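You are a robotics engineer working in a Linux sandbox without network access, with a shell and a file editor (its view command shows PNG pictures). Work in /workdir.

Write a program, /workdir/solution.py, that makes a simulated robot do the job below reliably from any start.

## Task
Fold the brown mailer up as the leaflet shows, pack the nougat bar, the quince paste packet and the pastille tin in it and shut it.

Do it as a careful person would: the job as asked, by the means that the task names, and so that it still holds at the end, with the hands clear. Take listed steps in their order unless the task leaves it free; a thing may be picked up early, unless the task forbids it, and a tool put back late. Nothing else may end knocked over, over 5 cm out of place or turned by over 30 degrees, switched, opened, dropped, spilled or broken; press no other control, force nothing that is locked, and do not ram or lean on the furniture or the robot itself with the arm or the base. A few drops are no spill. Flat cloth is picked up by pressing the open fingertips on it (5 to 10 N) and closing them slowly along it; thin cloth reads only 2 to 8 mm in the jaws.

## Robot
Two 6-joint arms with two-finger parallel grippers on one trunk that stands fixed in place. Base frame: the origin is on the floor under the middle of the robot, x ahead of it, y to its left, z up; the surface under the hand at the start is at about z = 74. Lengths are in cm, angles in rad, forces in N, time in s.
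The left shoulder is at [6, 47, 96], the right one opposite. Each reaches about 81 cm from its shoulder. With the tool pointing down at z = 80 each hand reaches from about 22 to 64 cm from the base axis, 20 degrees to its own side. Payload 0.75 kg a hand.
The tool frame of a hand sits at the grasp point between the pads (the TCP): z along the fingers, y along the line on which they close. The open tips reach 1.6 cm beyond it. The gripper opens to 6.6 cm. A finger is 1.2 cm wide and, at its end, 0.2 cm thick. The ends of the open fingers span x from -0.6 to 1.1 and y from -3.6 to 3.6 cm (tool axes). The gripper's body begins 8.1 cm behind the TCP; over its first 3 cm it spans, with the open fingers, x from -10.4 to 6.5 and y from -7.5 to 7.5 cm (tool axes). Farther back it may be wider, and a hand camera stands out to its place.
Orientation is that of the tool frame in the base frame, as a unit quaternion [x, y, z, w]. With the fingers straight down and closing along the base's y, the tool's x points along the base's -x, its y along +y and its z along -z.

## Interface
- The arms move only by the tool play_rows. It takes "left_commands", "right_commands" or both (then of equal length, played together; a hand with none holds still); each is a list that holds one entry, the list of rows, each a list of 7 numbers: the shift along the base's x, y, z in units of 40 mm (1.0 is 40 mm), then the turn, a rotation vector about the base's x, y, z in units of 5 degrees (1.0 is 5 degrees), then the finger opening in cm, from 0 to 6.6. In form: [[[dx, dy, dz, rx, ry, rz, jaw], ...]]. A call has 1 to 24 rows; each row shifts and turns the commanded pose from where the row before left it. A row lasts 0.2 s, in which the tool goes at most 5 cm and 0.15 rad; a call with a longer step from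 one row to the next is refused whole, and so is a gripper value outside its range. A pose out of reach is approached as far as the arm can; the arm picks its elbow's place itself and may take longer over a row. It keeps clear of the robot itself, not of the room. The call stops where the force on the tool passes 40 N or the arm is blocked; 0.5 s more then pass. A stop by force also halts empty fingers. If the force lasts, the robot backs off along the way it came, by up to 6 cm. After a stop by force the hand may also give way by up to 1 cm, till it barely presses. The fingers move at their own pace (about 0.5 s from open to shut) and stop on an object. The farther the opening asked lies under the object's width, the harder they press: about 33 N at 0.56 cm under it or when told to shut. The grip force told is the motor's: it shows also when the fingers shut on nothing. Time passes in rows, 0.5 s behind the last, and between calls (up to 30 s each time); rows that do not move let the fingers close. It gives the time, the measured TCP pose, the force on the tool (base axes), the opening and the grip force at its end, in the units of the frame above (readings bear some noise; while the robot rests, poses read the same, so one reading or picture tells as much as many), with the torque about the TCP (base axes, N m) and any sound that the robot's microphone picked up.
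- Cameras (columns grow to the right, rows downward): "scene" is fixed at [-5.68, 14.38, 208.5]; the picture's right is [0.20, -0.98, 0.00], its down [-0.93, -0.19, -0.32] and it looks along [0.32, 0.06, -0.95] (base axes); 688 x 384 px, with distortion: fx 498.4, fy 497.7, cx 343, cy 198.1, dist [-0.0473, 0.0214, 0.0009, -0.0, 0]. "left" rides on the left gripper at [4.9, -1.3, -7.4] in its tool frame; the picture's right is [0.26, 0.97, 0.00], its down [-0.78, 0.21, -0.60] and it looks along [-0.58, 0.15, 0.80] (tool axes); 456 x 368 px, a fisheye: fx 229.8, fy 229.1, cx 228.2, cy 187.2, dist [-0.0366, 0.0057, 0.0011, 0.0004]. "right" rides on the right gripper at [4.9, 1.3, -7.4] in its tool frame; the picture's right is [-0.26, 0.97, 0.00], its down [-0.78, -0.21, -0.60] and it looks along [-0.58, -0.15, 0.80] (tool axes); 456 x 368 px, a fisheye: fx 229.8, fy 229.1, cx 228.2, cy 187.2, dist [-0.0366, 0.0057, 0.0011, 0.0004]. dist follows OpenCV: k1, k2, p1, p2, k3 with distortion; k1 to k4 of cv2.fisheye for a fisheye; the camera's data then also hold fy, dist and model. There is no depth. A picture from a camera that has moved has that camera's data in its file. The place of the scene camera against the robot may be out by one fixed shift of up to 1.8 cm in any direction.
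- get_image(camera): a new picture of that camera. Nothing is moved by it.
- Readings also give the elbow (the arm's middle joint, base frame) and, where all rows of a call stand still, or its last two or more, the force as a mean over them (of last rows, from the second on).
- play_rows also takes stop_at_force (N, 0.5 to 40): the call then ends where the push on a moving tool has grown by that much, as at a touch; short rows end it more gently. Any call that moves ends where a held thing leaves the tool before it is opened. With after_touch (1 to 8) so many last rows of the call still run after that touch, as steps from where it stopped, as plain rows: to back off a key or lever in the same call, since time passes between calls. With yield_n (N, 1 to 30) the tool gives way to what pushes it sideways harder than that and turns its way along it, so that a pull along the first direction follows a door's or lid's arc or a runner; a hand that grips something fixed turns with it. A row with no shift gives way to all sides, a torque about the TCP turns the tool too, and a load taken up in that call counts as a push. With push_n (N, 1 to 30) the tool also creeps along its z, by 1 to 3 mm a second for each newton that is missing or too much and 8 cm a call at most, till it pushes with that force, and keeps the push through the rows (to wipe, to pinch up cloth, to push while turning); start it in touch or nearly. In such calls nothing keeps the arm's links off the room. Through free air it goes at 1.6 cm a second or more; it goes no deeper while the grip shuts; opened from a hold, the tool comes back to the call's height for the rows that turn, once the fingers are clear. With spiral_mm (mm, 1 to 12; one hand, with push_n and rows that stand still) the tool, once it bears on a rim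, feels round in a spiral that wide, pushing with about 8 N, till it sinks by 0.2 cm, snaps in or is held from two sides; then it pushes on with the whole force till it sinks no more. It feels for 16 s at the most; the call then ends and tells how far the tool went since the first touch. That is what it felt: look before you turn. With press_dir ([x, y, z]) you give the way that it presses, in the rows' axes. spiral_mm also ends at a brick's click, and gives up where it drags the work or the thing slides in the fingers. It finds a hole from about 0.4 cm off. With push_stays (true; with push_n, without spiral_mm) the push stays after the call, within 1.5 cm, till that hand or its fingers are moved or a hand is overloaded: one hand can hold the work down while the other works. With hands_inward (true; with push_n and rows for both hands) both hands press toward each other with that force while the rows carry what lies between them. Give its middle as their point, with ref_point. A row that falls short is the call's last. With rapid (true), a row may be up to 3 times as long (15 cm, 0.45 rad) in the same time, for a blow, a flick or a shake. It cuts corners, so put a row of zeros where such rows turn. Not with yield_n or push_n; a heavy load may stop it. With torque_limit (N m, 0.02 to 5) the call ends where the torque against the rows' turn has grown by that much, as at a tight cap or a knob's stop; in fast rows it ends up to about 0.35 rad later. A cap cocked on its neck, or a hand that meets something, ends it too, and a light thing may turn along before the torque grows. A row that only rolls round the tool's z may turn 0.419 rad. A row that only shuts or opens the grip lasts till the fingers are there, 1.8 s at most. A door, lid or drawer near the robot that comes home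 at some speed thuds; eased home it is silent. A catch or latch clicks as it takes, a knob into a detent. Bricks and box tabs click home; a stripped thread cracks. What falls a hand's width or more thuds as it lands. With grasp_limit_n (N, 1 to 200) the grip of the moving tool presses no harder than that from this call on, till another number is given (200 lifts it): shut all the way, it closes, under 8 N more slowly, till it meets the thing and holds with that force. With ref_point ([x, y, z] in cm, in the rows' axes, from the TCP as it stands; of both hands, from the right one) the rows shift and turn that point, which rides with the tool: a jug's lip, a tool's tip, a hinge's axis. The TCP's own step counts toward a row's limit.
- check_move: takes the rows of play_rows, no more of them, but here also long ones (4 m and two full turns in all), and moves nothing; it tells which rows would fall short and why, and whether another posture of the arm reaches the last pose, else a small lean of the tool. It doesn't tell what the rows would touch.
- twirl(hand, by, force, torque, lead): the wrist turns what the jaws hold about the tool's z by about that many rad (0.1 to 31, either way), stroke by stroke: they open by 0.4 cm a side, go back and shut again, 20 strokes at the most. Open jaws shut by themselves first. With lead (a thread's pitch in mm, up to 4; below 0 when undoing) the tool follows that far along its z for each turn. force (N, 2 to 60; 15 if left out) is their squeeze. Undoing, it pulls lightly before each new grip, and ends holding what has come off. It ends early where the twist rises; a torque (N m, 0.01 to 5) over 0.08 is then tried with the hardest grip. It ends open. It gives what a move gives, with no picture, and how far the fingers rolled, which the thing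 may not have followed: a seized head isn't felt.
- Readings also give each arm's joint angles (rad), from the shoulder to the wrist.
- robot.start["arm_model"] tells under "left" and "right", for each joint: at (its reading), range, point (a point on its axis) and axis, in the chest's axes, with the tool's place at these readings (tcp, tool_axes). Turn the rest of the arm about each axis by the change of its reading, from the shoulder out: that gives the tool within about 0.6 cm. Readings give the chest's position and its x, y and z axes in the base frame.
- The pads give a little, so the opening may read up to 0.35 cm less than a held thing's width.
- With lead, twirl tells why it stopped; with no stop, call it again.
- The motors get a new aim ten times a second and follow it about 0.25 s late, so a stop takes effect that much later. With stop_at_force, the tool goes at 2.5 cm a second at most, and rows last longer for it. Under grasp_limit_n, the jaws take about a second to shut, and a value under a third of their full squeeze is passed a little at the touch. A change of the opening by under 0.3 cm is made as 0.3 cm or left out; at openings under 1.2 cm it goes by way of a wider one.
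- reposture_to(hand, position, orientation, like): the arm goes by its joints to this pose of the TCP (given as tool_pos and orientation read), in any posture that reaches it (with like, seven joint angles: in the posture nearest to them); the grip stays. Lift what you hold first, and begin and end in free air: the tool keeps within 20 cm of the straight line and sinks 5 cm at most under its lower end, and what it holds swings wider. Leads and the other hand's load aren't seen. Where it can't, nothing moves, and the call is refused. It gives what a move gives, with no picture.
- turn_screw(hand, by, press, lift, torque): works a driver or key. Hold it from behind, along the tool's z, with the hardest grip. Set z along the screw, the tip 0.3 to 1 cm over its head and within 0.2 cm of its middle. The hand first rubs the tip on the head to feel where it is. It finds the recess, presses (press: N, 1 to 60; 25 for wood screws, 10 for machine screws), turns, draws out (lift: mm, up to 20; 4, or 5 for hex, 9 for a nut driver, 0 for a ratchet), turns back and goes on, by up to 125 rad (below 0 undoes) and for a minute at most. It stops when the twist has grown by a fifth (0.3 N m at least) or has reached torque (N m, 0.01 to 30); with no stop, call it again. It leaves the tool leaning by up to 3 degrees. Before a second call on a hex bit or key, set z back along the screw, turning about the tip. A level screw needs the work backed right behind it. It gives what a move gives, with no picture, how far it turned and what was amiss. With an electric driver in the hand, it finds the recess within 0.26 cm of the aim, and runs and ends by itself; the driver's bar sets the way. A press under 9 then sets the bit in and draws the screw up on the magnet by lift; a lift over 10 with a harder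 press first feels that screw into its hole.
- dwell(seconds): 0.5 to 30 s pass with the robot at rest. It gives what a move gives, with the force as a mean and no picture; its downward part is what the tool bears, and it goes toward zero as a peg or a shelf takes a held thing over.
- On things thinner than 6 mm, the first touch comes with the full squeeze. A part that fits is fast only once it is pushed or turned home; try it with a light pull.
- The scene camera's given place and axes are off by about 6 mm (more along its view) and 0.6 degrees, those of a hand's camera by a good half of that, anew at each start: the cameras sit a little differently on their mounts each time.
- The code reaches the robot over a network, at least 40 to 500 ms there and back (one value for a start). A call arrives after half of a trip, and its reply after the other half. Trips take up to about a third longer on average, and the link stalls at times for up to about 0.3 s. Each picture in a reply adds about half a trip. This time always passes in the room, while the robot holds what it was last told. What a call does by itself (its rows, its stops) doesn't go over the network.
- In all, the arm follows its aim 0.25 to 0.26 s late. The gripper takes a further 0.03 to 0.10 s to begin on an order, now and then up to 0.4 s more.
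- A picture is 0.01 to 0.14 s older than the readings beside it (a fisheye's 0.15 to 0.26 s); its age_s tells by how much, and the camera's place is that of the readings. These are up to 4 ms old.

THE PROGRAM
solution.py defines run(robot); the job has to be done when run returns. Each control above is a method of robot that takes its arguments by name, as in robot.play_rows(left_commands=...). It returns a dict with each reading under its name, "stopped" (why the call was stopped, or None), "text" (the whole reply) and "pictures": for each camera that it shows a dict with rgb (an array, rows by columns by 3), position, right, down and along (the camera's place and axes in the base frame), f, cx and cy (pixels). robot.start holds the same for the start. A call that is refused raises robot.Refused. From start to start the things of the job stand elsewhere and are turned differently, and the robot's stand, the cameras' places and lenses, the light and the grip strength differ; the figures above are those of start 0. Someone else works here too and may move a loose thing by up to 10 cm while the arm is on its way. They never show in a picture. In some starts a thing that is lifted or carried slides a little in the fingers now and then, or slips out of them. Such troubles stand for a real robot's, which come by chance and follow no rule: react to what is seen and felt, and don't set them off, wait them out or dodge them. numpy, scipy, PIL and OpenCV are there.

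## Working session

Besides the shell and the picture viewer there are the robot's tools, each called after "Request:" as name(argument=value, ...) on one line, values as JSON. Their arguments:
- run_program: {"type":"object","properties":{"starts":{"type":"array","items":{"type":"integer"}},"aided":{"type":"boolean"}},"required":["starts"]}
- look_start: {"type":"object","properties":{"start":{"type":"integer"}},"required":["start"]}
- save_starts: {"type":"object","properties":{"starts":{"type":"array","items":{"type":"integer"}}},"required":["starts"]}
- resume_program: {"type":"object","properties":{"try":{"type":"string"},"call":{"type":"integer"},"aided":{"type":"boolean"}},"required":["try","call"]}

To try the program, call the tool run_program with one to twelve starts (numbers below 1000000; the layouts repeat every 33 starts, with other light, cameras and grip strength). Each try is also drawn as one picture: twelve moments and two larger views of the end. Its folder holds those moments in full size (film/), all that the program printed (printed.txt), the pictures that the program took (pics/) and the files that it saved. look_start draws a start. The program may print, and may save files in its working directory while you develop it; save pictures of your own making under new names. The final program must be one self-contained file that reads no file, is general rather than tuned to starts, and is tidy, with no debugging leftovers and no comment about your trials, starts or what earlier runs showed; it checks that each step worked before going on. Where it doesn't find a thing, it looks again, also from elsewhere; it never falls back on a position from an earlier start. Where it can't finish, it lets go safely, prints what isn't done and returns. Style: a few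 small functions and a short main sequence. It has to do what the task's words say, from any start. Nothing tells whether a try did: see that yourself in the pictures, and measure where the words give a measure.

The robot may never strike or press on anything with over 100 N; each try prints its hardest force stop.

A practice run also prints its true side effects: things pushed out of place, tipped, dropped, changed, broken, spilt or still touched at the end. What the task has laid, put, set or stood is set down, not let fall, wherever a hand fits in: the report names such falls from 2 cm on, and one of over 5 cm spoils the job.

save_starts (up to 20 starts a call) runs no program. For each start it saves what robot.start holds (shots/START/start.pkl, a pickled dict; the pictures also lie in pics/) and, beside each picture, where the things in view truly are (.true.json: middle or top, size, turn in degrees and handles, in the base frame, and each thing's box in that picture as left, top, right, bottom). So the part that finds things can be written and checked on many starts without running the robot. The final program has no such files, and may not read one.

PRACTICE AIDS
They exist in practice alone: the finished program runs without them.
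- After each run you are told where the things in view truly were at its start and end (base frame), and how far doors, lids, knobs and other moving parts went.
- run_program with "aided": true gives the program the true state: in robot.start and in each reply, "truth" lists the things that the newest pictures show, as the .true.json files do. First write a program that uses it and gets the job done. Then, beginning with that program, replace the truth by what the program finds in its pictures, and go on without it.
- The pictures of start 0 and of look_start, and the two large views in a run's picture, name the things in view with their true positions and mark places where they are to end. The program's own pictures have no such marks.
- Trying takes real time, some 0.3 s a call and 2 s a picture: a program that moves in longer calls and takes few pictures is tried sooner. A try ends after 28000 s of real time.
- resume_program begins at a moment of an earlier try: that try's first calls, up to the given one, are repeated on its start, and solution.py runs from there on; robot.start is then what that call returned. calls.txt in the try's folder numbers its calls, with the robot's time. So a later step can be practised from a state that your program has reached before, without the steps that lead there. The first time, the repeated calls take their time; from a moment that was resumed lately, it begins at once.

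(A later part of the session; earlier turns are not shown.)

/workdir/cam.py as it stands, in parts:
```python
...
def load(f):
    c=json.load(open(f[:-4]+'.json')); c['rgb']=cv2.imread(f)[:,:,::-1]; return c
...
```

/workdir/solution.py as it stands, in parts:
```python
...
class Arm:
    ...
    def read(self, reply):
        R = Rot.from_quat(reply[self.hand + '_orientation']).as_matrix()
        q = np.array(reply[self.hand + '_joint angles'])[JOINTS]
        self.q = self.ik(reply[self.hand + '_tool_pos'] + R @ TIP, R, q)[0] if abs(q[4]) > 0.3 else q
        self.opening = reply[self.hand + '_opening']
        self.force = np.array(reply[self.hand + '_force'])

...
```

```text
truly, at the start (base frame, cm): brown mailer middle [31.4, 22.6, 74.1], turned -124.0 degrees; nougat bar middle [33.3, 56.6, 74.8], turned 174.0 degrees; brown mailer inside top [31.7, 22.4, 74.3], turned -124.0 degrees; quince paste packet middle [27.1, -19.7, 74.8], turned 41.0 degrees; pastille tin middle [49.2, 41.9, 74.8], turned -23.0 degrees; brown mailer left inner wall middle [42.3, 39.0, 74.1], turned to 0.0 degrees (shut 90.0, open 0.0); brown mailer right back ear middle [32.3, 8.2, 74.1], turned to 0.0 degrees (shut 90.0, open 0.0); brown mailer left wall top middle [40.3, 36.1, 74.1], turned to 0.0 degrees (shut 90.0, open 0.0); brown mailer right wall top middle [22.4, 9.1, 74.1], turned to 0.0 degrees (shut 90.0, open 0.0); brown mailer right inner wall middle [20.4, 6.2, 74.1], turned to 0.0 degrees (shut 90.0, open 0.0); brown mailer right outer wall middle [24.4, 12.1, 74.1], turned to -0.0 degrees (shut 90.0, open 0.0); brown mailer left outer wall middle [38.4, 33.1, 74.1], turned to -0.0 degrees (shut 90.0, open 0.0); brown mailer left front ear middle [30.5, 37.0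, 74.1], turned to -0.0 degrees (shut 90.0, open 0.0); brown mailer right lid wing middle [40.2, 4.0, 74.1], turned to 0.0 degrees (shut 90.0, open 0.0); brown mailer left back ear middle [45.0, 27.3, 74.1], turned to 0.0 degrees (shut 90.0, open 0.0); brown mailer back wall middle [38.8, 17.6, 74.1], turned to -0.0 degrees (shut 90.0, open 0.0)
truly, at the end (base frame, cm): brown mailer middle [34.2, -0.7, 74.1], turned -94.0 degrees; brown mailer right wall top middle [33.6, -9.7, 80.6], turned to 93.2 degrees (shut 90.0, open 0.0); brown mailer left wall top middle [34.9, 8.3, 80.6], turned to 92.9 degrees (shut 90.0, open 0.0); brown mailer right outer wall middle [33.6, -10.0, 77.4], turned to 89.6 degrees (shut 90.0, open 0.0); brown mailer left outer wall middle [34.9, 8.6, 77.4], turned to 89.6 degrees (shut 90.0, open 0.0); brown mailer right inner wall middle [33.6, -9.3, 77.4], turned to 86.2 degrees (shut 90.0, open 0.0); brown mailer right lid wing middle [33.8, -8.3, 78.1], turned to 103.3 degrees (shut 90.0, open 0.0); brown mailer left inner wall middle [34.8, 7.9, 77.4], turned to 86.4 degrees (shut 90.0, open 0.0); brown mailer left lid wing middle [34.9, 6.9, 78.1], turned to 103.1 degrees (shut 90.0, open 0.0); brown mailer lid middle [34.3, -0.7, 80.4], turned to 91.2 degrees (shut 90.0, open 0.0); brown mailer tuck flap middle [28.9, -0.3, 77.3], turned to 88.4 degrees (shut 90.0, open 0.0); brown mailer front wall middle [28.6, -0.3, 77.4], turned to 89.2 degrees (shut 90.0, open 0.0); brown mailer back wall middle [39.8, -1.1, 77.4], turned to 91.2 degrees (shut 90.0, open 0.0); leaflet middle [66.1, 44.9, 87.3], turned -92.0 degrees
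truly, parts that move: brown mailer left inner wall turns from 90 (shut) to 0 (open) degrees: 0 at the start, 0 to 110.5 on the way, 86.4 at the end; brown mailer right back ear turns from 90 (shut) to 0 (open) degrees: 0 at the start, -3.3 to 162.4 on the way, 89.5 at the end; brown mailer left wall top turns from 90 (shut) to 0 (open) degrees: 0 at the start, -0.1 to 98.7 on the way, 92.9 at the end; brown mailer right wall top turns from 90 (shut) to 0 (open) degrees: 0 at the start, -0.2 to 98.2 on the way, 93.2 at the end; brown mailer right inner wall turns from 90 (shut) to 0 (open) degrees: 0 at the start, 0 to 103 on the way, 86.2 at the end; brown mailer right outer wall turns from 90 (shut) to 0 (open) degrees: -0 at the start, -0 to 93.4 on the way, 89.6 at the end; brown mailer left outer wall turns from 90 (shut) to 0 (open) degrees: -0 at the start, -0.1 to 90.4 on the way, 89.6 at the end; brown mailer left front ear turns from 90 (shut) to 0 (open) degrees: -0 at the start, -28.5 to 157.5 on the way, 89.5 at the end
The mailer is folded, packed and shut.

start 199: the program ran to its end; ended at 1129 s after 538 calls; force stops 0; side effects: none; picture: runs/046_start199/film.png
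truly, at the start (base frame, cm): brown mailer middle [29.4, -6.2, 74.1], turned -148.0 degrees; nougat bar middle [44.1, 13.2, 74.8], turned -145.0 degrees; brown mailer inside top [29.6, -6.6, 74.3], turned -148.0 degrees; quince paste packet middle [31.8, -39.4, 74.8], turned -62.0 degrees; pastille tin middle [55.1, -9.8, 74.8], turned -98.0 degrees; brown mailer left front ear middle [34.4, 7.3, 74.1], turned to -0.0 degrees (shut 90.0, open 0.0); brown mailer left outer wall middle [40.0, 0.5, 74.1], turned to -0.0 degrees (shut 90.0, open 0.0); brown mailer left wall top middle [43.1, 2.4, 74.1], turned to 0.0 degrees (shut 90.0, open 0.0); brown mailer left inner wall middle [46.0, 4.3, 74.1], turned to 0.0 degrees (shut 90.0, open 0.0); brown mailer front wall middle [24.6, 1.3, 74.1], turned to 0.0 degrees (shut 90.0, open 0.0); brown mailer left back ear middle [43.8, -7.5, 74.1], turned to 0.0 degrees (shut 90.0, open 0.0); brown mailer right lid wing middle [29.9, -26.8, 74.1], turned to 0.0 degrees (shut 90.0, open 0.0); brown mailer lid middle [38.8, -21.2, 74.1], turned to -0.0 degrees (shut 90.0, open 0.0); brown mailer tuck flap middle [43.3, -28.2, 74.1], turned to -0.0 degrees (shut 90.0, open 0.0); brown mailer back wall middle [34.2, -13.8, 74.1], turned to -0.0 degrees (shut 90.0, open 0.0); brown mailer right back ear middle [24.4, -19.8, 74.1], turned to 0.0 degrees (shut 90.0, open 0.0)
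truly, at the end (base frame, cm): brown mailer right wall top middle [33.6, -10.7, 80.6], turned to 93.0 degrees (shut 90.0, open 0.0); brown mailer left wall top middle [34.6, 7.4, 80.6], turned to 93.1 degrees (shut 90.0, open 0.0); brown mailer right outer wall middle [33.6, -11.0, 77.4], turned to 89.6 degrees (shut 90.0, open 0.0); brown mailer left outer wall middle [34.6, 7.7, 77.4], turned to 89.6 degrees (shut 90.0, open 0.0); brown mailer right inner wall middle [33.6, -10.3, 77.4], turned to 86.3 degrees (shut 90.0, open 0.0); brown mailer right front ear middle [30.4, -10.5, 77.3], turned to 89.5 degrees (shut 90.0, open 0.0); brown mailer right lid wing middle [33.8, -9.3, 78.1], turned to 103.3 degrees (shut 90.0, open 0.0); brown mailer left inner wall middle [34.6, 7.0, 77.4], turned to 86.2 degrees (shut 90.0, open 0.0); brown mailer left lid wing middle [34.6, 6.0, 78.1], turned to 103.1 degrees (shut 90.0, open 0.0); brown mailer lid middle [34.1, -1.7, 80.4], turned to 91.2 degrees (shut 90.0, open 0.0); brown mailer tuck flap middle [28.7, -1.4, 77.3], turned to 88.4 degrees (shut 90.0, open 0.0); brown mailer front wall middle [28.4, -1.3, 77.4], turned to 89.2 degrees (shut 90.0, open 0.0); brown mailer back wall middle [39.7, -2.0, 77.4], turned to 91.2 degrees (shut 90.0, open 0.0)
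truly, parts that move: brown mailer left front ear turns from 90 (shut) to 0 (open) degrees: -0 at the start, -51.1 to 158.6 on the way, 89.5 at the end; brown mailer left outer wall turns from 90 (shut) to 0 (open) degrees: -0 at the start, -0.1 to 90.4 on the way, 89.6 at the end; brown mailer left wall top turns from 90 (shut) to 0 (open) degrees: 0 at the start, -0.5 to 98.1 on the way, 93.1 at the end; brown mailer left inner wall turns from 90 (shut) to 0 (open) degrees: 0 at the start, 0 to 103.6 on the way, 86.2 at the end; brown mailer front wall turns from 90 (shut) to 0 (open) degrees: 0 at the start, 0 to 152.8 on the way, 89.2 at the end; brown mailer left back ear turns from 90 (shut) to 0 (open) degrees: 0 at the start, 0 to 162.1 on the way, 89.5 at the end; brown mailer right lid wing turns from 90 (shut) to 0 (open) degrees: 0 at the start, 0 to 172 on the way, 103.3 at the end; brown mailer lid turns from 90 (shut) to 0 (open) degrees: -0 at the start, -75.4 to 91.3 on the way, 91.2 at the end
a move was stopped: out of reach
crease the front wall: not far enough
the pastille tin is not in the fingers
The mailer is folded, packed and shut.

start 202: the program ran to its end; ended at 1143 s after 577 calls; force stops 0; side effects: none; picture: runs/046_start202/film.png
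truly, at the start (base frame, cm): brown mailer middle [31.5, -9.7, 74.1], turned -142.0 degrees; nougat bar middle [50.2, 17.9, 74.8], turned -140.0 degrees; brown mailer inside top [31.7, -10.1, 74.3], turned -142.0 degrees; quince paste packet middle [30.5, -42.0, 74.8], turned -97.0 degrees; pastille tin middle [63.2, 7.8, 74.8], turned -126.0 degrees; brown mailer left front ear middle [35.2, 4.2, 74.1], turned to -0.0 degrees (shut 90.0, open 0.0); brown mailer lid middle [42.3, -23.7, 74.1], turned to -0.0 degrees (shut 90.0, open 0.0); brown mailer right lid wing middle [33.9, -30.2, 74.1], turned to 0.0 degrees (shut 90.0, open 0.0); brown mailer tuck flap middle [47.4, -30.3, 74.1], turned to -0.0 degrees (shut 90.0, open 0.0); brown mailer left outer wall middle [41.4, -2.0, 74.1], turned to -0.0 degrees (shut 90.0, open 0.0); brown mailer left wall top middle [44.3, 0.2, 74.1], turned to 0.0 degrees (shut 90.0, open 0.0); brown mailer front wall middle [26.0, -2.7, 74.1], turned to 0.0 degrees (shut 90.0, open 0.0); brown mailer left inner wall middle [47.0, 2.3, 74.1], turned to 0.0 degrees (shut 90.0, open 0.0); brown mailer back wall middle [36.9, -16.8, 74.1], turned to -0.0 degrees (shut 90.0, open 0.0); brown mailer right back ear middle [27.7, -23.7, 74.1], turned to 0.0 degrees (shut 90.0, open 0.0); brown mailer left lid wing middle [50.7, -17.2, 74.1], turned to 0.0 degrees (shut 90.0, open 0.0)
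truly, at the end (base frame, cm): brown mailer middle [34.2, -1.4, 74.1], turned -94.0 degrees; brown mailer right wall top middle [33.6, -10.4, 80.6], turned to 93.3 degrees (shut 90.0, open 0.0); brown mailer left wall top middle [34.8, 7.6, 80.6], turned to 93.0 degrees (shut 90.0, open 0.0); brown mailer right outer wall middle [33.6, -10.8, 77.4], turned to 89.6 degrees (shut 90.0, open 0.0); brown mailer right inner wall middle [33.6, -10.1, 77.4], turned to 86.1 degrees (shut 90.0, open 0.0); brown mailer right lid wing middle [33.8, -9.1, 78.1], turned to 103.3 degrees (shut 90.0, open 0.0); brown mailer left outer wall middle [34.8, 7.9, 77.4], turned to 89.6 degrees (shut 90.0, open 0.0); brown mailer left inner wall middle [34.7, 7.2, 77.4], turned to 86.4 degrees (shut 90.0, open 0.0); brown mailer left lid wing middle [34.8, 6.2, 78.1], turned to 103.0 degrees (shut 90.0, open 0.0); brown mailer lid middle [34.2, -1.4, 80.4], turned to 91.3 degrees (shut 90.0, open 0.0); brown mailer front wall middle [28.5, -1.1, 77.4], turned to 89.2 degrees (shut 90.0, open 0.0); brown mailer tuck flap middle [28.8, -1.1, 77.3], turned to 88.4 degrees (shut 90.0, open 0.0); brown mailer back wall middle [39.7, -1.8, 77.4], turned to 91.2 degrees (shut 90.0, open 0.0)
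truly, parts that move: brown mailer left front ear turns from 90 (shut) to 0 (open) degrees: -0 at the start, -35.6 to 159.8 on the way, 89.5 at the end; brown mailer lid turns from 90 (shut) to 0 (open) degrees: -0 at the start, -82.2 to 91.3 on the way, 91.3 at the end; brown mailer right lid wing turns from 90 (shut) to 0 (open) degrees: 0 at the start, 0 to 172 on the way, 103.3 at the end; brown mailer tuck flap turns from 90 (shut) to 0 (open) degrees: -0 at the start, -0 to 112.5 on the way, 88.4 at the end; brown mailer left outer wall turns from 90 (shut) to 0 (open) degrees: -0 at the start, -0.1 to 90.4 on the way, 89.6 at the end; brown mailer left wall top turns from 90 (shut) to 0 (open) degrees: 0 at the start, -0.1 to 98.1 on the way, 93 at the end; brown mailer front wall turns from 90 (shut) to 0 (open) degrees: 0 at the start, 0 to 148.8 on the way, 89.2 at the end; brown mailer left inner wall turns from 90 (shut) to 0 (open) degrees: 0 at the start, 0 to 111.1 on the way, 86.4 at the end
crease the front wall: not far enough
The mailer is folded, packed and shut.

start 208: the program ran to its end; ended at 1286 s after 605 calls; force stops 0; side effects: none; picture: runs/046_start208/film.png
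truly, at the start (base frame, cm): brown mailer middle [30.1, -4.1, 74.1], turned -130.0 degrees; nougat bar middle [61.1, -6.2, 74.8], turned 155.0 degrees; brown mailer inside top [30.4, -4.3, 74.3], turned -130.0 degrees; quince paste packet middle [25.0, -41.6, 74.8], turned 110.0 degrees; pastille tin middle [56.1, 4.8, 74.8], turned 66.0 degrees; brown mailer left front ear middle [30.7, 10.4, 74.1], turned to -0.0 degrees (shut 90.0, open 0.0); brown mailer left outer wall middle [38.1, 5.6, 74.1], turned to -0.0 degrees (shut 90.0, open 0.0); brown mailer left wall top middle [40.4, 8.4, 74.1], turned to 0.0 degrees (shut 90.0, open 0.0); brown mailer left inner wall middle [42.7, 11.1, 74.1], turned to 0.0 degrees (shut 90.0, open 0.0); brown mailer front wall middle [23.3, 1.6, 74.1], turned to -0.0 degrees (shut 90.0, open 0.0); brown mailer left back ear middle [44.2, -0.8, 74.1], turned to 0.0 degrees (shut 90.0, open 0.0); brown mailer right lid wing middle [36.9, -23.5, 74.1], turned to 0.0 degrees (shut 90.0, open 0.0); brown mailer right back ear middle [29.5, -18.5, 74.1], turned to 0.0 degrees (shut 90.0, open 0.0); brown mailer back wall middle [37.0, -9.8, 74.1], turned to -0.0 degrees (shut 90.0, open 0.0); brown mailer lid middle [43.7, -15.3, 74.1], turned to -0.0 degrees (shut 90.0, open 0.0); brown mailer tuck flap middle [50.1, -20.7, 74.1], turned to -0.0 degrees (shut 90.0, open 0.0)
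truly, at the end (base frame, cm): brown mailer middle [33.8, -1.0, 74.1], turned -95.0 degrees; brown mailer right wall top middle [33.1, -10.0, 80.6], turned to 93.4 degrees (shut 90.0, open 0.0); brown mailer left wall top middle [34.6, 8.0, 80.6], turned to 93.7 degrees (shut 90.0, open 0.0); brown mailer right outer wall middle [33.1, -10.3, 77.4], turned to 89.6 degrees (shut 90.0, open 0.0); brown mailer left outer wall middle [34.6, 8.4, 77.4], turned to 89.6 degrees (shut 90.0, open 0.0); brown mailer right inner wall middle [33.1, -9.6, 77.4], turned to 86.0 degrees (shut 90.0, open 0.0); brown mailer right front ear middle [29.9, -9.7, 77.3], turned to 89.5 degrees (shut 90.0, open 0.0); brown mailer right lid wing middle [33.3, -8.6, 78.1], turned to 103.2 degrees (shut 90.0, open 0.0); brown mailer left inner wall middle [34.5, 7.6, 77.4], turned to 85.7 degrees (shut 90.0, open 0.0); brown mailer left lid wing middle [34.6, 6.7, 78.1], turned to 103.1 degrees (shut 90.0, open 0.0); brown mailer lid middle [33.9, -1.0, 80.4], turned to 91.2 degrees (shut 90.0, open 0.0); brown mailer tuck flap middle [28.5, -0.5, 77.3], turned to 88.4 degrees (shut 90.0, open 0.0); brown mailer front wall middle [28.2, -0.5, 77.4], turned to 89.2 degrees (shut 90.0, open 0.0); brown mailer back wall middle [39.4, -1.4, 77.4], turned to 91.2 degrees (shut 90.0, open 0.0)
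truly, parts that move: brown mailer left front ear turns from 90 (shut) to 0 (open) degrees: -0 at the start, -50 to 156.5 on the way, 89.5 at the end; brown mailer left outer wall turns from 90 (shut) to 0 (open) degrees: -0 at the start, -0 to 90.4 on the way, 89.6 at the end; brown mailer left wall top turns from 90 (shut) to 0 (open) degrees: 0 at the start, 0 to 98.2 on the way, 93.7 at the end; brown mailer left inner wall turns from 90 (shut) to 0 (open) degrees: 0 at the start, -0.1 to 104.4 on the way, 85.7 at the end; brown mailer front wall turns from 90 (shut) to 0 (open) degrees: -0 at the start, -0 to 152.5 on the way, 89.2 at the end; brown mailer left back ear turns from 90 (shut) to 0 (open) degrees: 0 at the start, -4.6 to 163.3 on the way, 89.5 at the end; brown mailer right lid wing turns from 90 (shut) to 0 (open) degrees: 0 at the start, 0 to 172 on the way, 103.2 at the end; brown mailer right back ear turns from 90 (shut) to 0 (open) degrees: 0 at the start, -1 to 172 on the way, 89.5 at the end
the pastille tin is not in the fingers
a move was stopped: stopped in row 2 (right hand): the force on the tool changed by as much as was asked; the commanded pose now lies on the row's line, as far along as the tool got
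crease the front wall: not far enough
fold the right ears: not far enough
the quince paste packet is not in the fingers
The mailer is folded, packed and shut.
```

```bash
cd /workdir; ls runs/046_start215; ls runs/046_start215/film; ls runs/046_start215/pics | wc -l; ls runs/046_start215/pics | tail -8; tail -5 runs/046_start215/calls.txt | cut -c1-200
```

```text
calls.txt
film
film.png
pics
printed.txt
solution.py
00_0s.png
01_72s.png
02_126s.png
03_236s.png
04_360s.png
05_426s.png
06_586s.png
07_633s.png
08_701s.png
09_752s.png
10_813s.png
11_897s.png
322
492_left.json
492_left.png
502_scene.json
502_scene.png
503_left.json
503_left.png
504_right.json
504_right.png
467 891.5 s play_rows
468 896.3 s play_rows
469 896.4 s get_image
470 896.6 s get_image
471 896.8 s get_image
```

View /workdir/runs/046_start208/film.png

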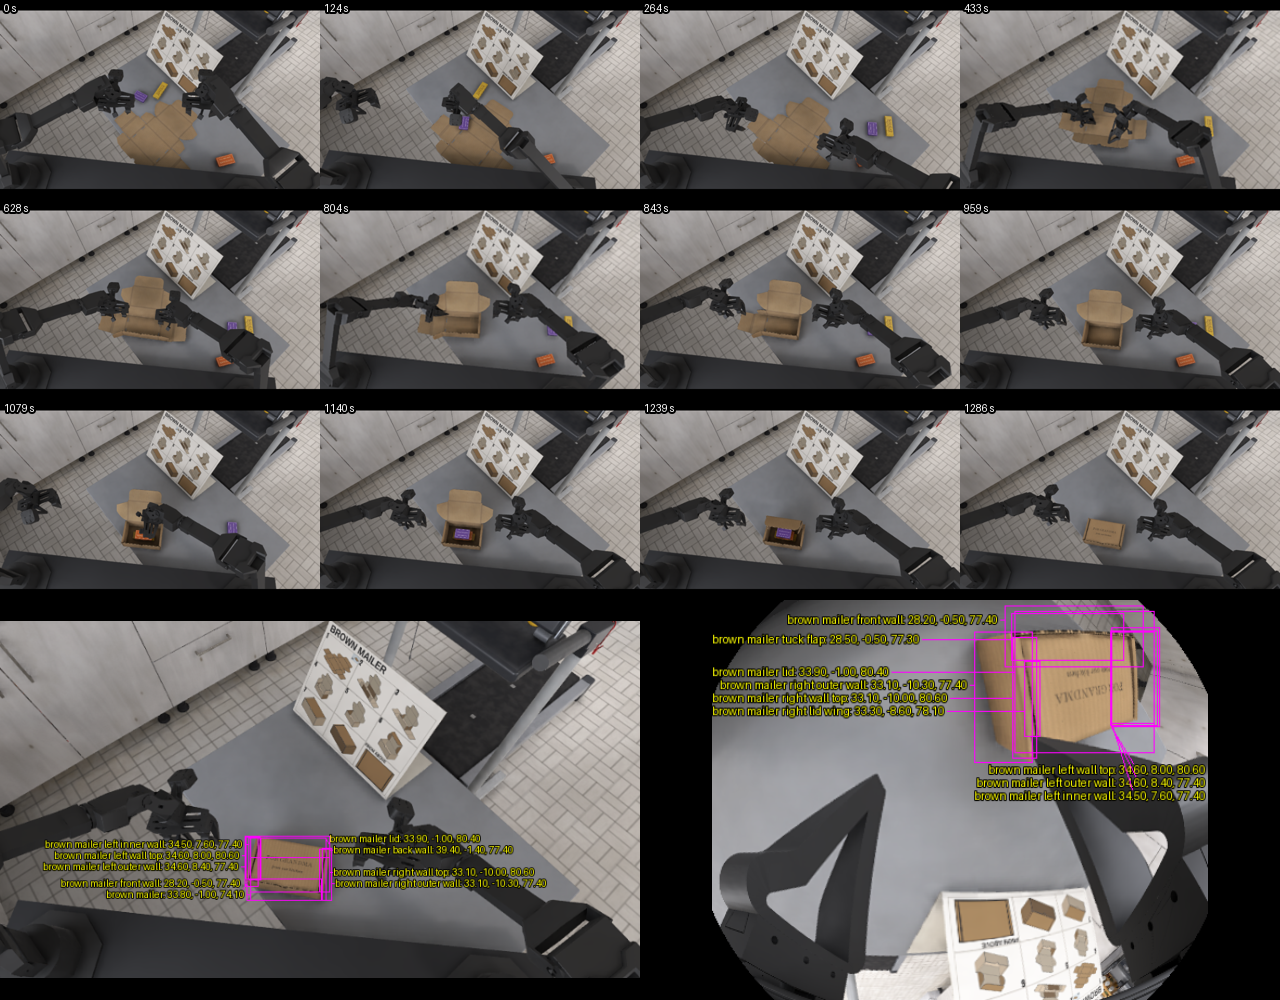

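```bash
cd /workdir; cat > chk.py <<'E'
import sys,glob,cv2,numpy as np
run=sys.argv[1]; A=[];B=[]
for d in sorted(glob.glob(f'runs/{run}_start*')):
    sc=sorted(glob.glob(d+'/pics/*_scene.png'),key=lambda p:int(p.split('/')[-1].split('_')[0]))
    ims=[cv2.imread(p) for p in sc[-9:]]
    def purple(im):
        h=cv2.cvtColor(im[215:300,265:365],cv2.COLOR_BGR2HSV); return ((h[...,0]>118)&(h[...,0]<148)&(h[...,1]>60)&(h[...,2]>40)).sum()
    def brown(im):
        h=cv2.cvtColor(im[150:215,265:365],cv2.COLOR_BGR2HSV); return ((h[...,0]>10)&(h[...,0]<24)&(h[...,1]>60)).sum()
    k=max(range(len(ims)),key=lambda i:(purple(ims[i])>40)*1e6+brown(ims[i]))
    a=cv2.resize(cv2.convertScaleAbs(ims[k][195:315,250:380],alpha=1.5),None,fx=2.5,fy=2.5,interpolation=cv2.INTER_CUBIC); b=cv2.resize(ims[-1],None,fx=.66,fy=.66,interpolation=cv2.INTER_AREA)
    for im in (a,b): cv2.putText(im,d.split('start')[1],(4,18),0,.6,(0,255,255),2)
    A.append(a);B.append(b)
grid=lambda L,n:np.vstack([np.hstack(L[i:i+n]) for i in range(0,len(L),n)])
cv2.imwrite('chk_a.png',grid(A,4)); cv2.imwrite('chk_b.png',grid(B,3))
E
python chk.py 046
```

```text
(no output)
```

View /workdir/chk_a.png

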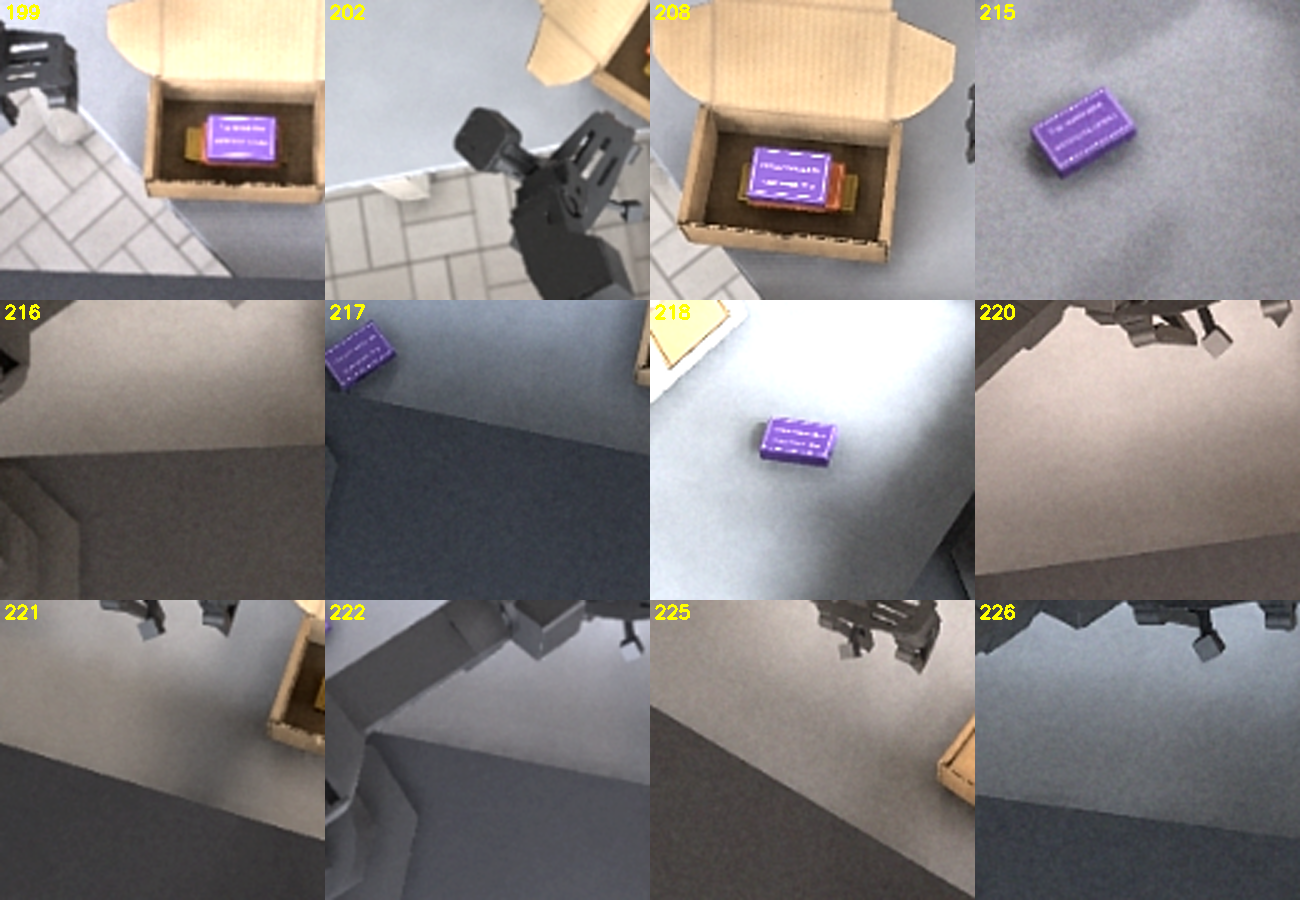

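View /workdir/chk_b.png

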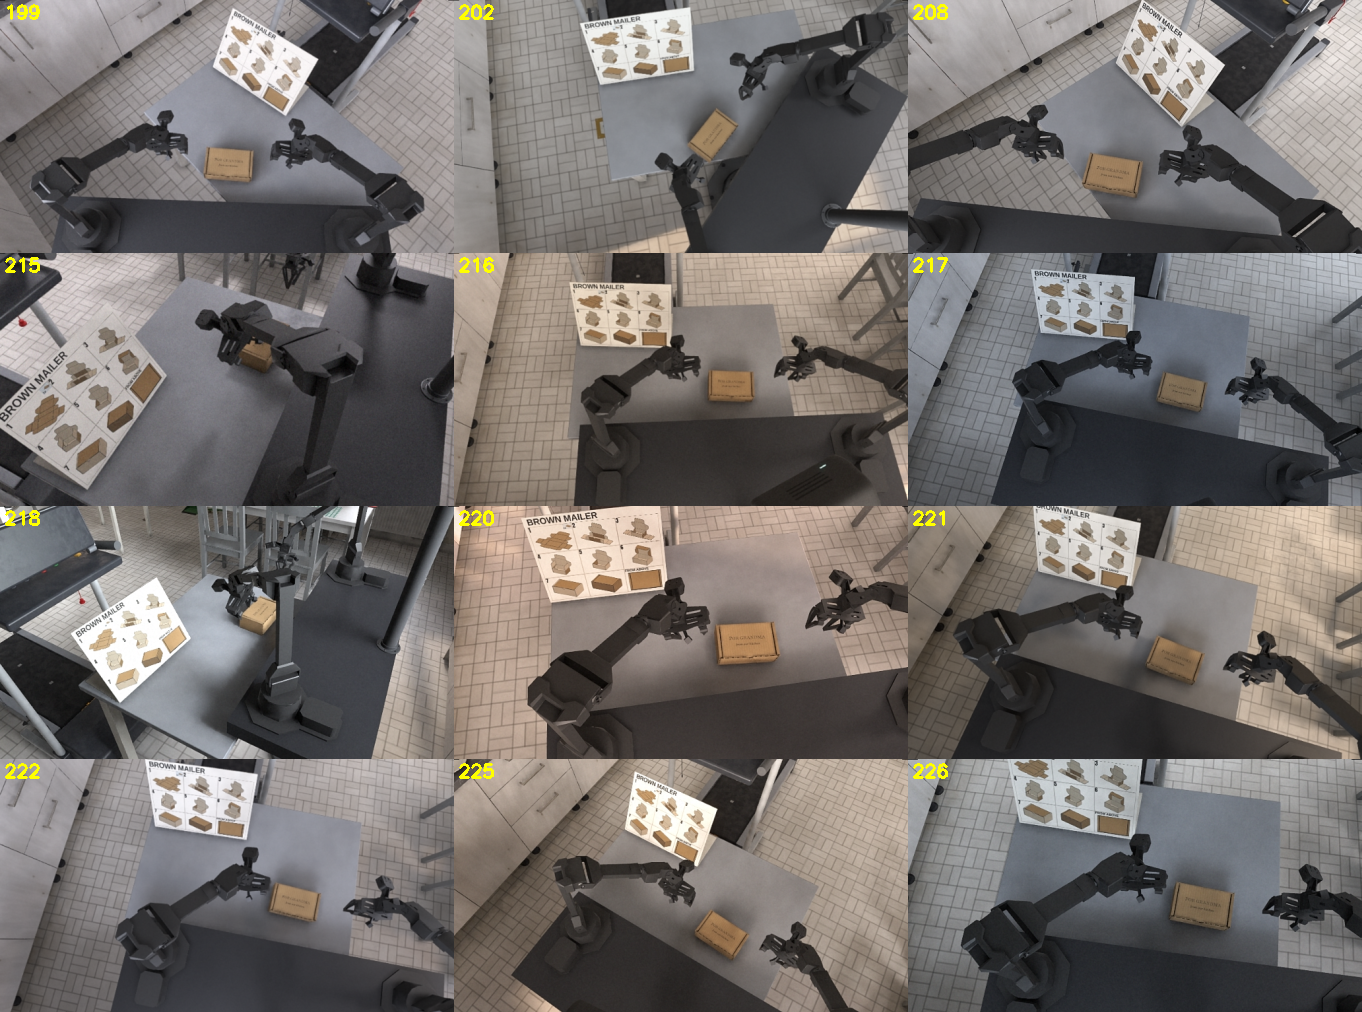

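```bash
cd /workdir; cat > chk.py <<'E'
import sys,glob,cv2,json,numpy as np
run=sys.argv[1]; A=[];B=[]
def crop(p,pt=(34,-1,78),half=13):
    j=json.load(open(p[:-4]+'.json')); j=j.get('camera',j) if isinstance(j.get('camera'),dict) else j
    d=np.array(pt)-j['position']; a,b,c=(d@np.array(j[k]) for k in('right','down','along')); u,v=j['cx']+j['f']*a/c,j['cy']+j['f']*b/c; s=150/(half*j['f']/c)
    return cv2.warpAffine(cv2.imread(p),np.array([[s,0,150-s*u],[0,s,150-s*v]]),(300,300),flags=cv2.INTER_CUBIC)
for d in sorted(glob.glob(f'runs/{run}_start*')):
    sc=sorted(glob.glob(d+'/pics/*_scene.png'),key=lambda p:int(p.split('/')[-1].split('_')[0]))
    ims=[crop(p) for p in sc[-9:]]
    def purple(im):
        h=cv2.cvtColor(im[70:230,70:230],cv2.COLOR_BGR2HSV); return ((h[...,0]>118)&(h[...,0]<148)&(h[...,1]>90)&(h[...,2]>30)).sum()
    k=max(range(len(ims)),key=lambda i:purple(ims[i]))
    a=np.uint8(255*(ims[k]/255)**.65); b=cv2.resize(cv2.imread(sc[-1]),None,fx=.66,fy=.66,interpolation=cv2.INTER_AREA)
    for im in (a,b): cv2.putText(im,d.split('start')[1],(4,18),0,.6,(0,255,255),2)
    A.append(a);B.append(b)
grid=lambda L,n:np.vstack([np.hstack(L[i:i+n]) for i in range(0,len(L),n)])
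cv2.imwrite('chk_a.png',grid(A,4)); cv2.imwrite('chk_b.png',grid(B,3))
E
python chk.py 046
```

```text
(no output)
```

View /workdir/chk_a.png

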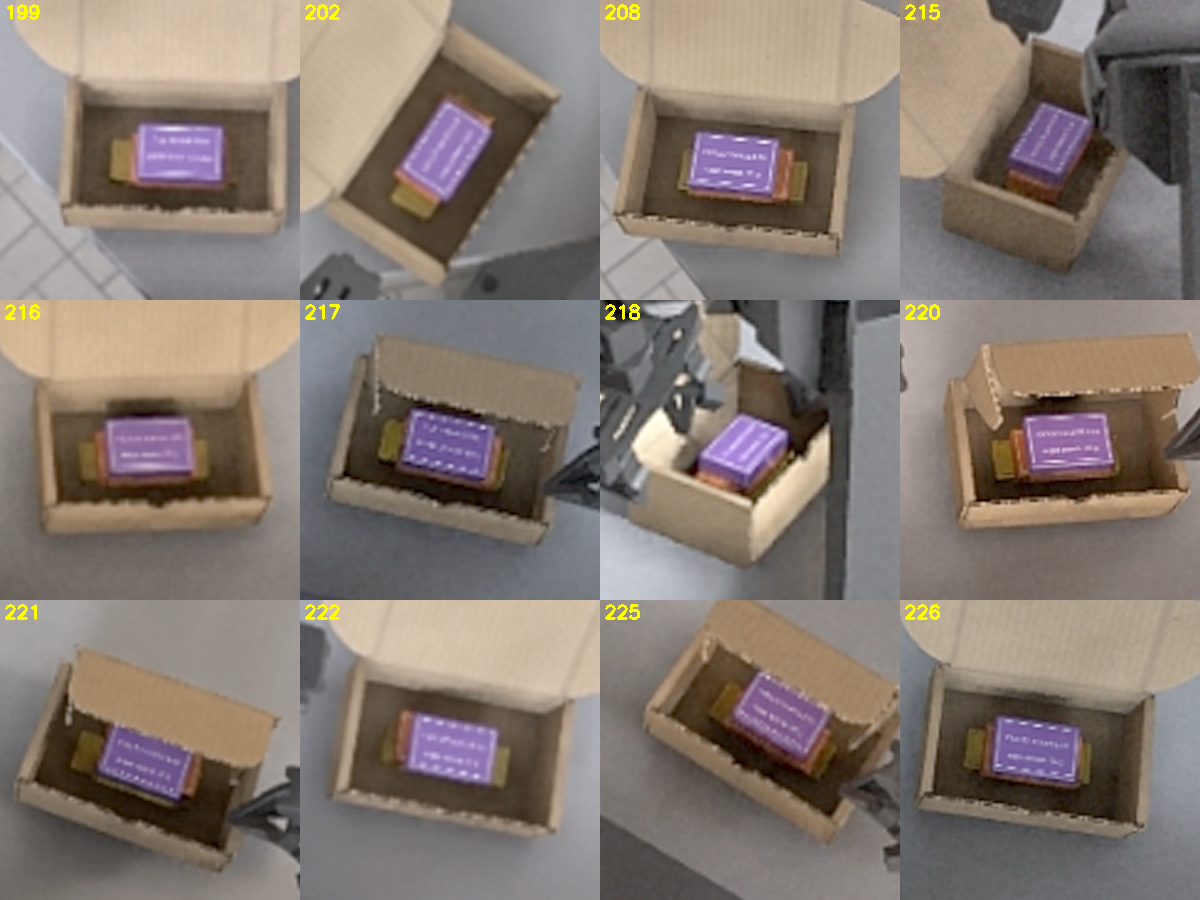

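```bash
cd /workdir; python - <<'E'
import re,glob,cv2,json,numpy as np
exec(open('chk.py').read().split('for d in sorted')[0].replace('run=sys.argv[1];',''))
rows=[]
for s in (215,218):
    sc=sorted(glob.glob(f'runs/046_start{s}/pics/*_scene.png'),key=lambda p:int(p.split('/')[-1].split('_')[0]))[-16:-2]
    L=[]
    for p in sc:
        a=cv2.resize(np.uint8(255*(crop(p)/255)**.6),(200,200)); cv2.putText(a,f"{s} {p.split('/')[-1][:3]}",(4,14),0,.5,(0,255,255),1); L.append(a)
    rows+=[np.hstack(L[:7]),np.hstack(L[7:])]
cv2.imwrite('chk_c.png',np.vstack(rows))
E
for s in 199 202 208 215 216 217 218 220 221 222 225 226; do cmp -s solution.py runs/046_start$s/solution.py && echo -n "same "; done
```

```text
same same same same same same same same same same same same Traceback (most recent call last):
  File "<stdin>", line 2, in <module>
  File "<string>", line 2
    A=[];B=[]
IndentationError: unexpected indent
```

View /workdir/chk_c.png

```text
The path /workdir/chk_c.png does not exist. Please provide a valid path.
```

```bash
cd /workdir; python - <<'E'
import re,glob,cv2,json,numpy as np
exec(open('chk.py').read().split('for d in sorted')[0].replace('run=sys.argv[1]; ',''))
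rows=[]
for s in (215,218):
    sc=sorted(glob.glob(f'runs/046_start{s}/pics/*_scene.png'),key=lambda p:int(p.split('/')[-1].split('_')[0]))[-16:-2]
    L=[]
    for p in sc:
        a=cv2.resize(np.uint8(255*(crop(p)/255)**.6),(200,200)); cv2.putText(a,f"{s} {p.split('/')[-1][:3]}",(4,14),0,.5,(0,255,255),1); L.append(a)
    rows+=[np.hstack(L[:7]),np.hstack(L[7:])]
cv2.imwrite('chk_c.png',np.vstack(rows))
E
```

```text
(no output)
```

View /workdir/chk_c.png

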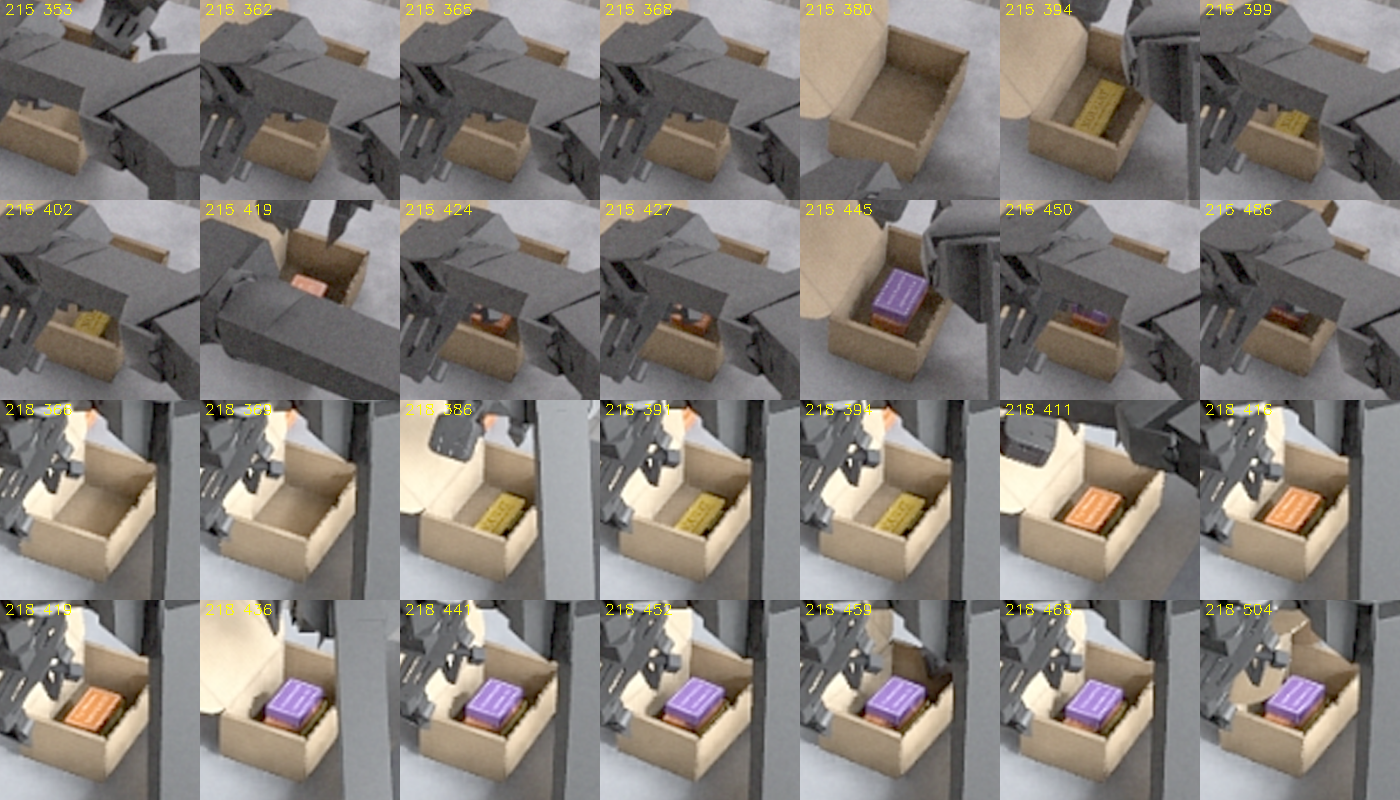

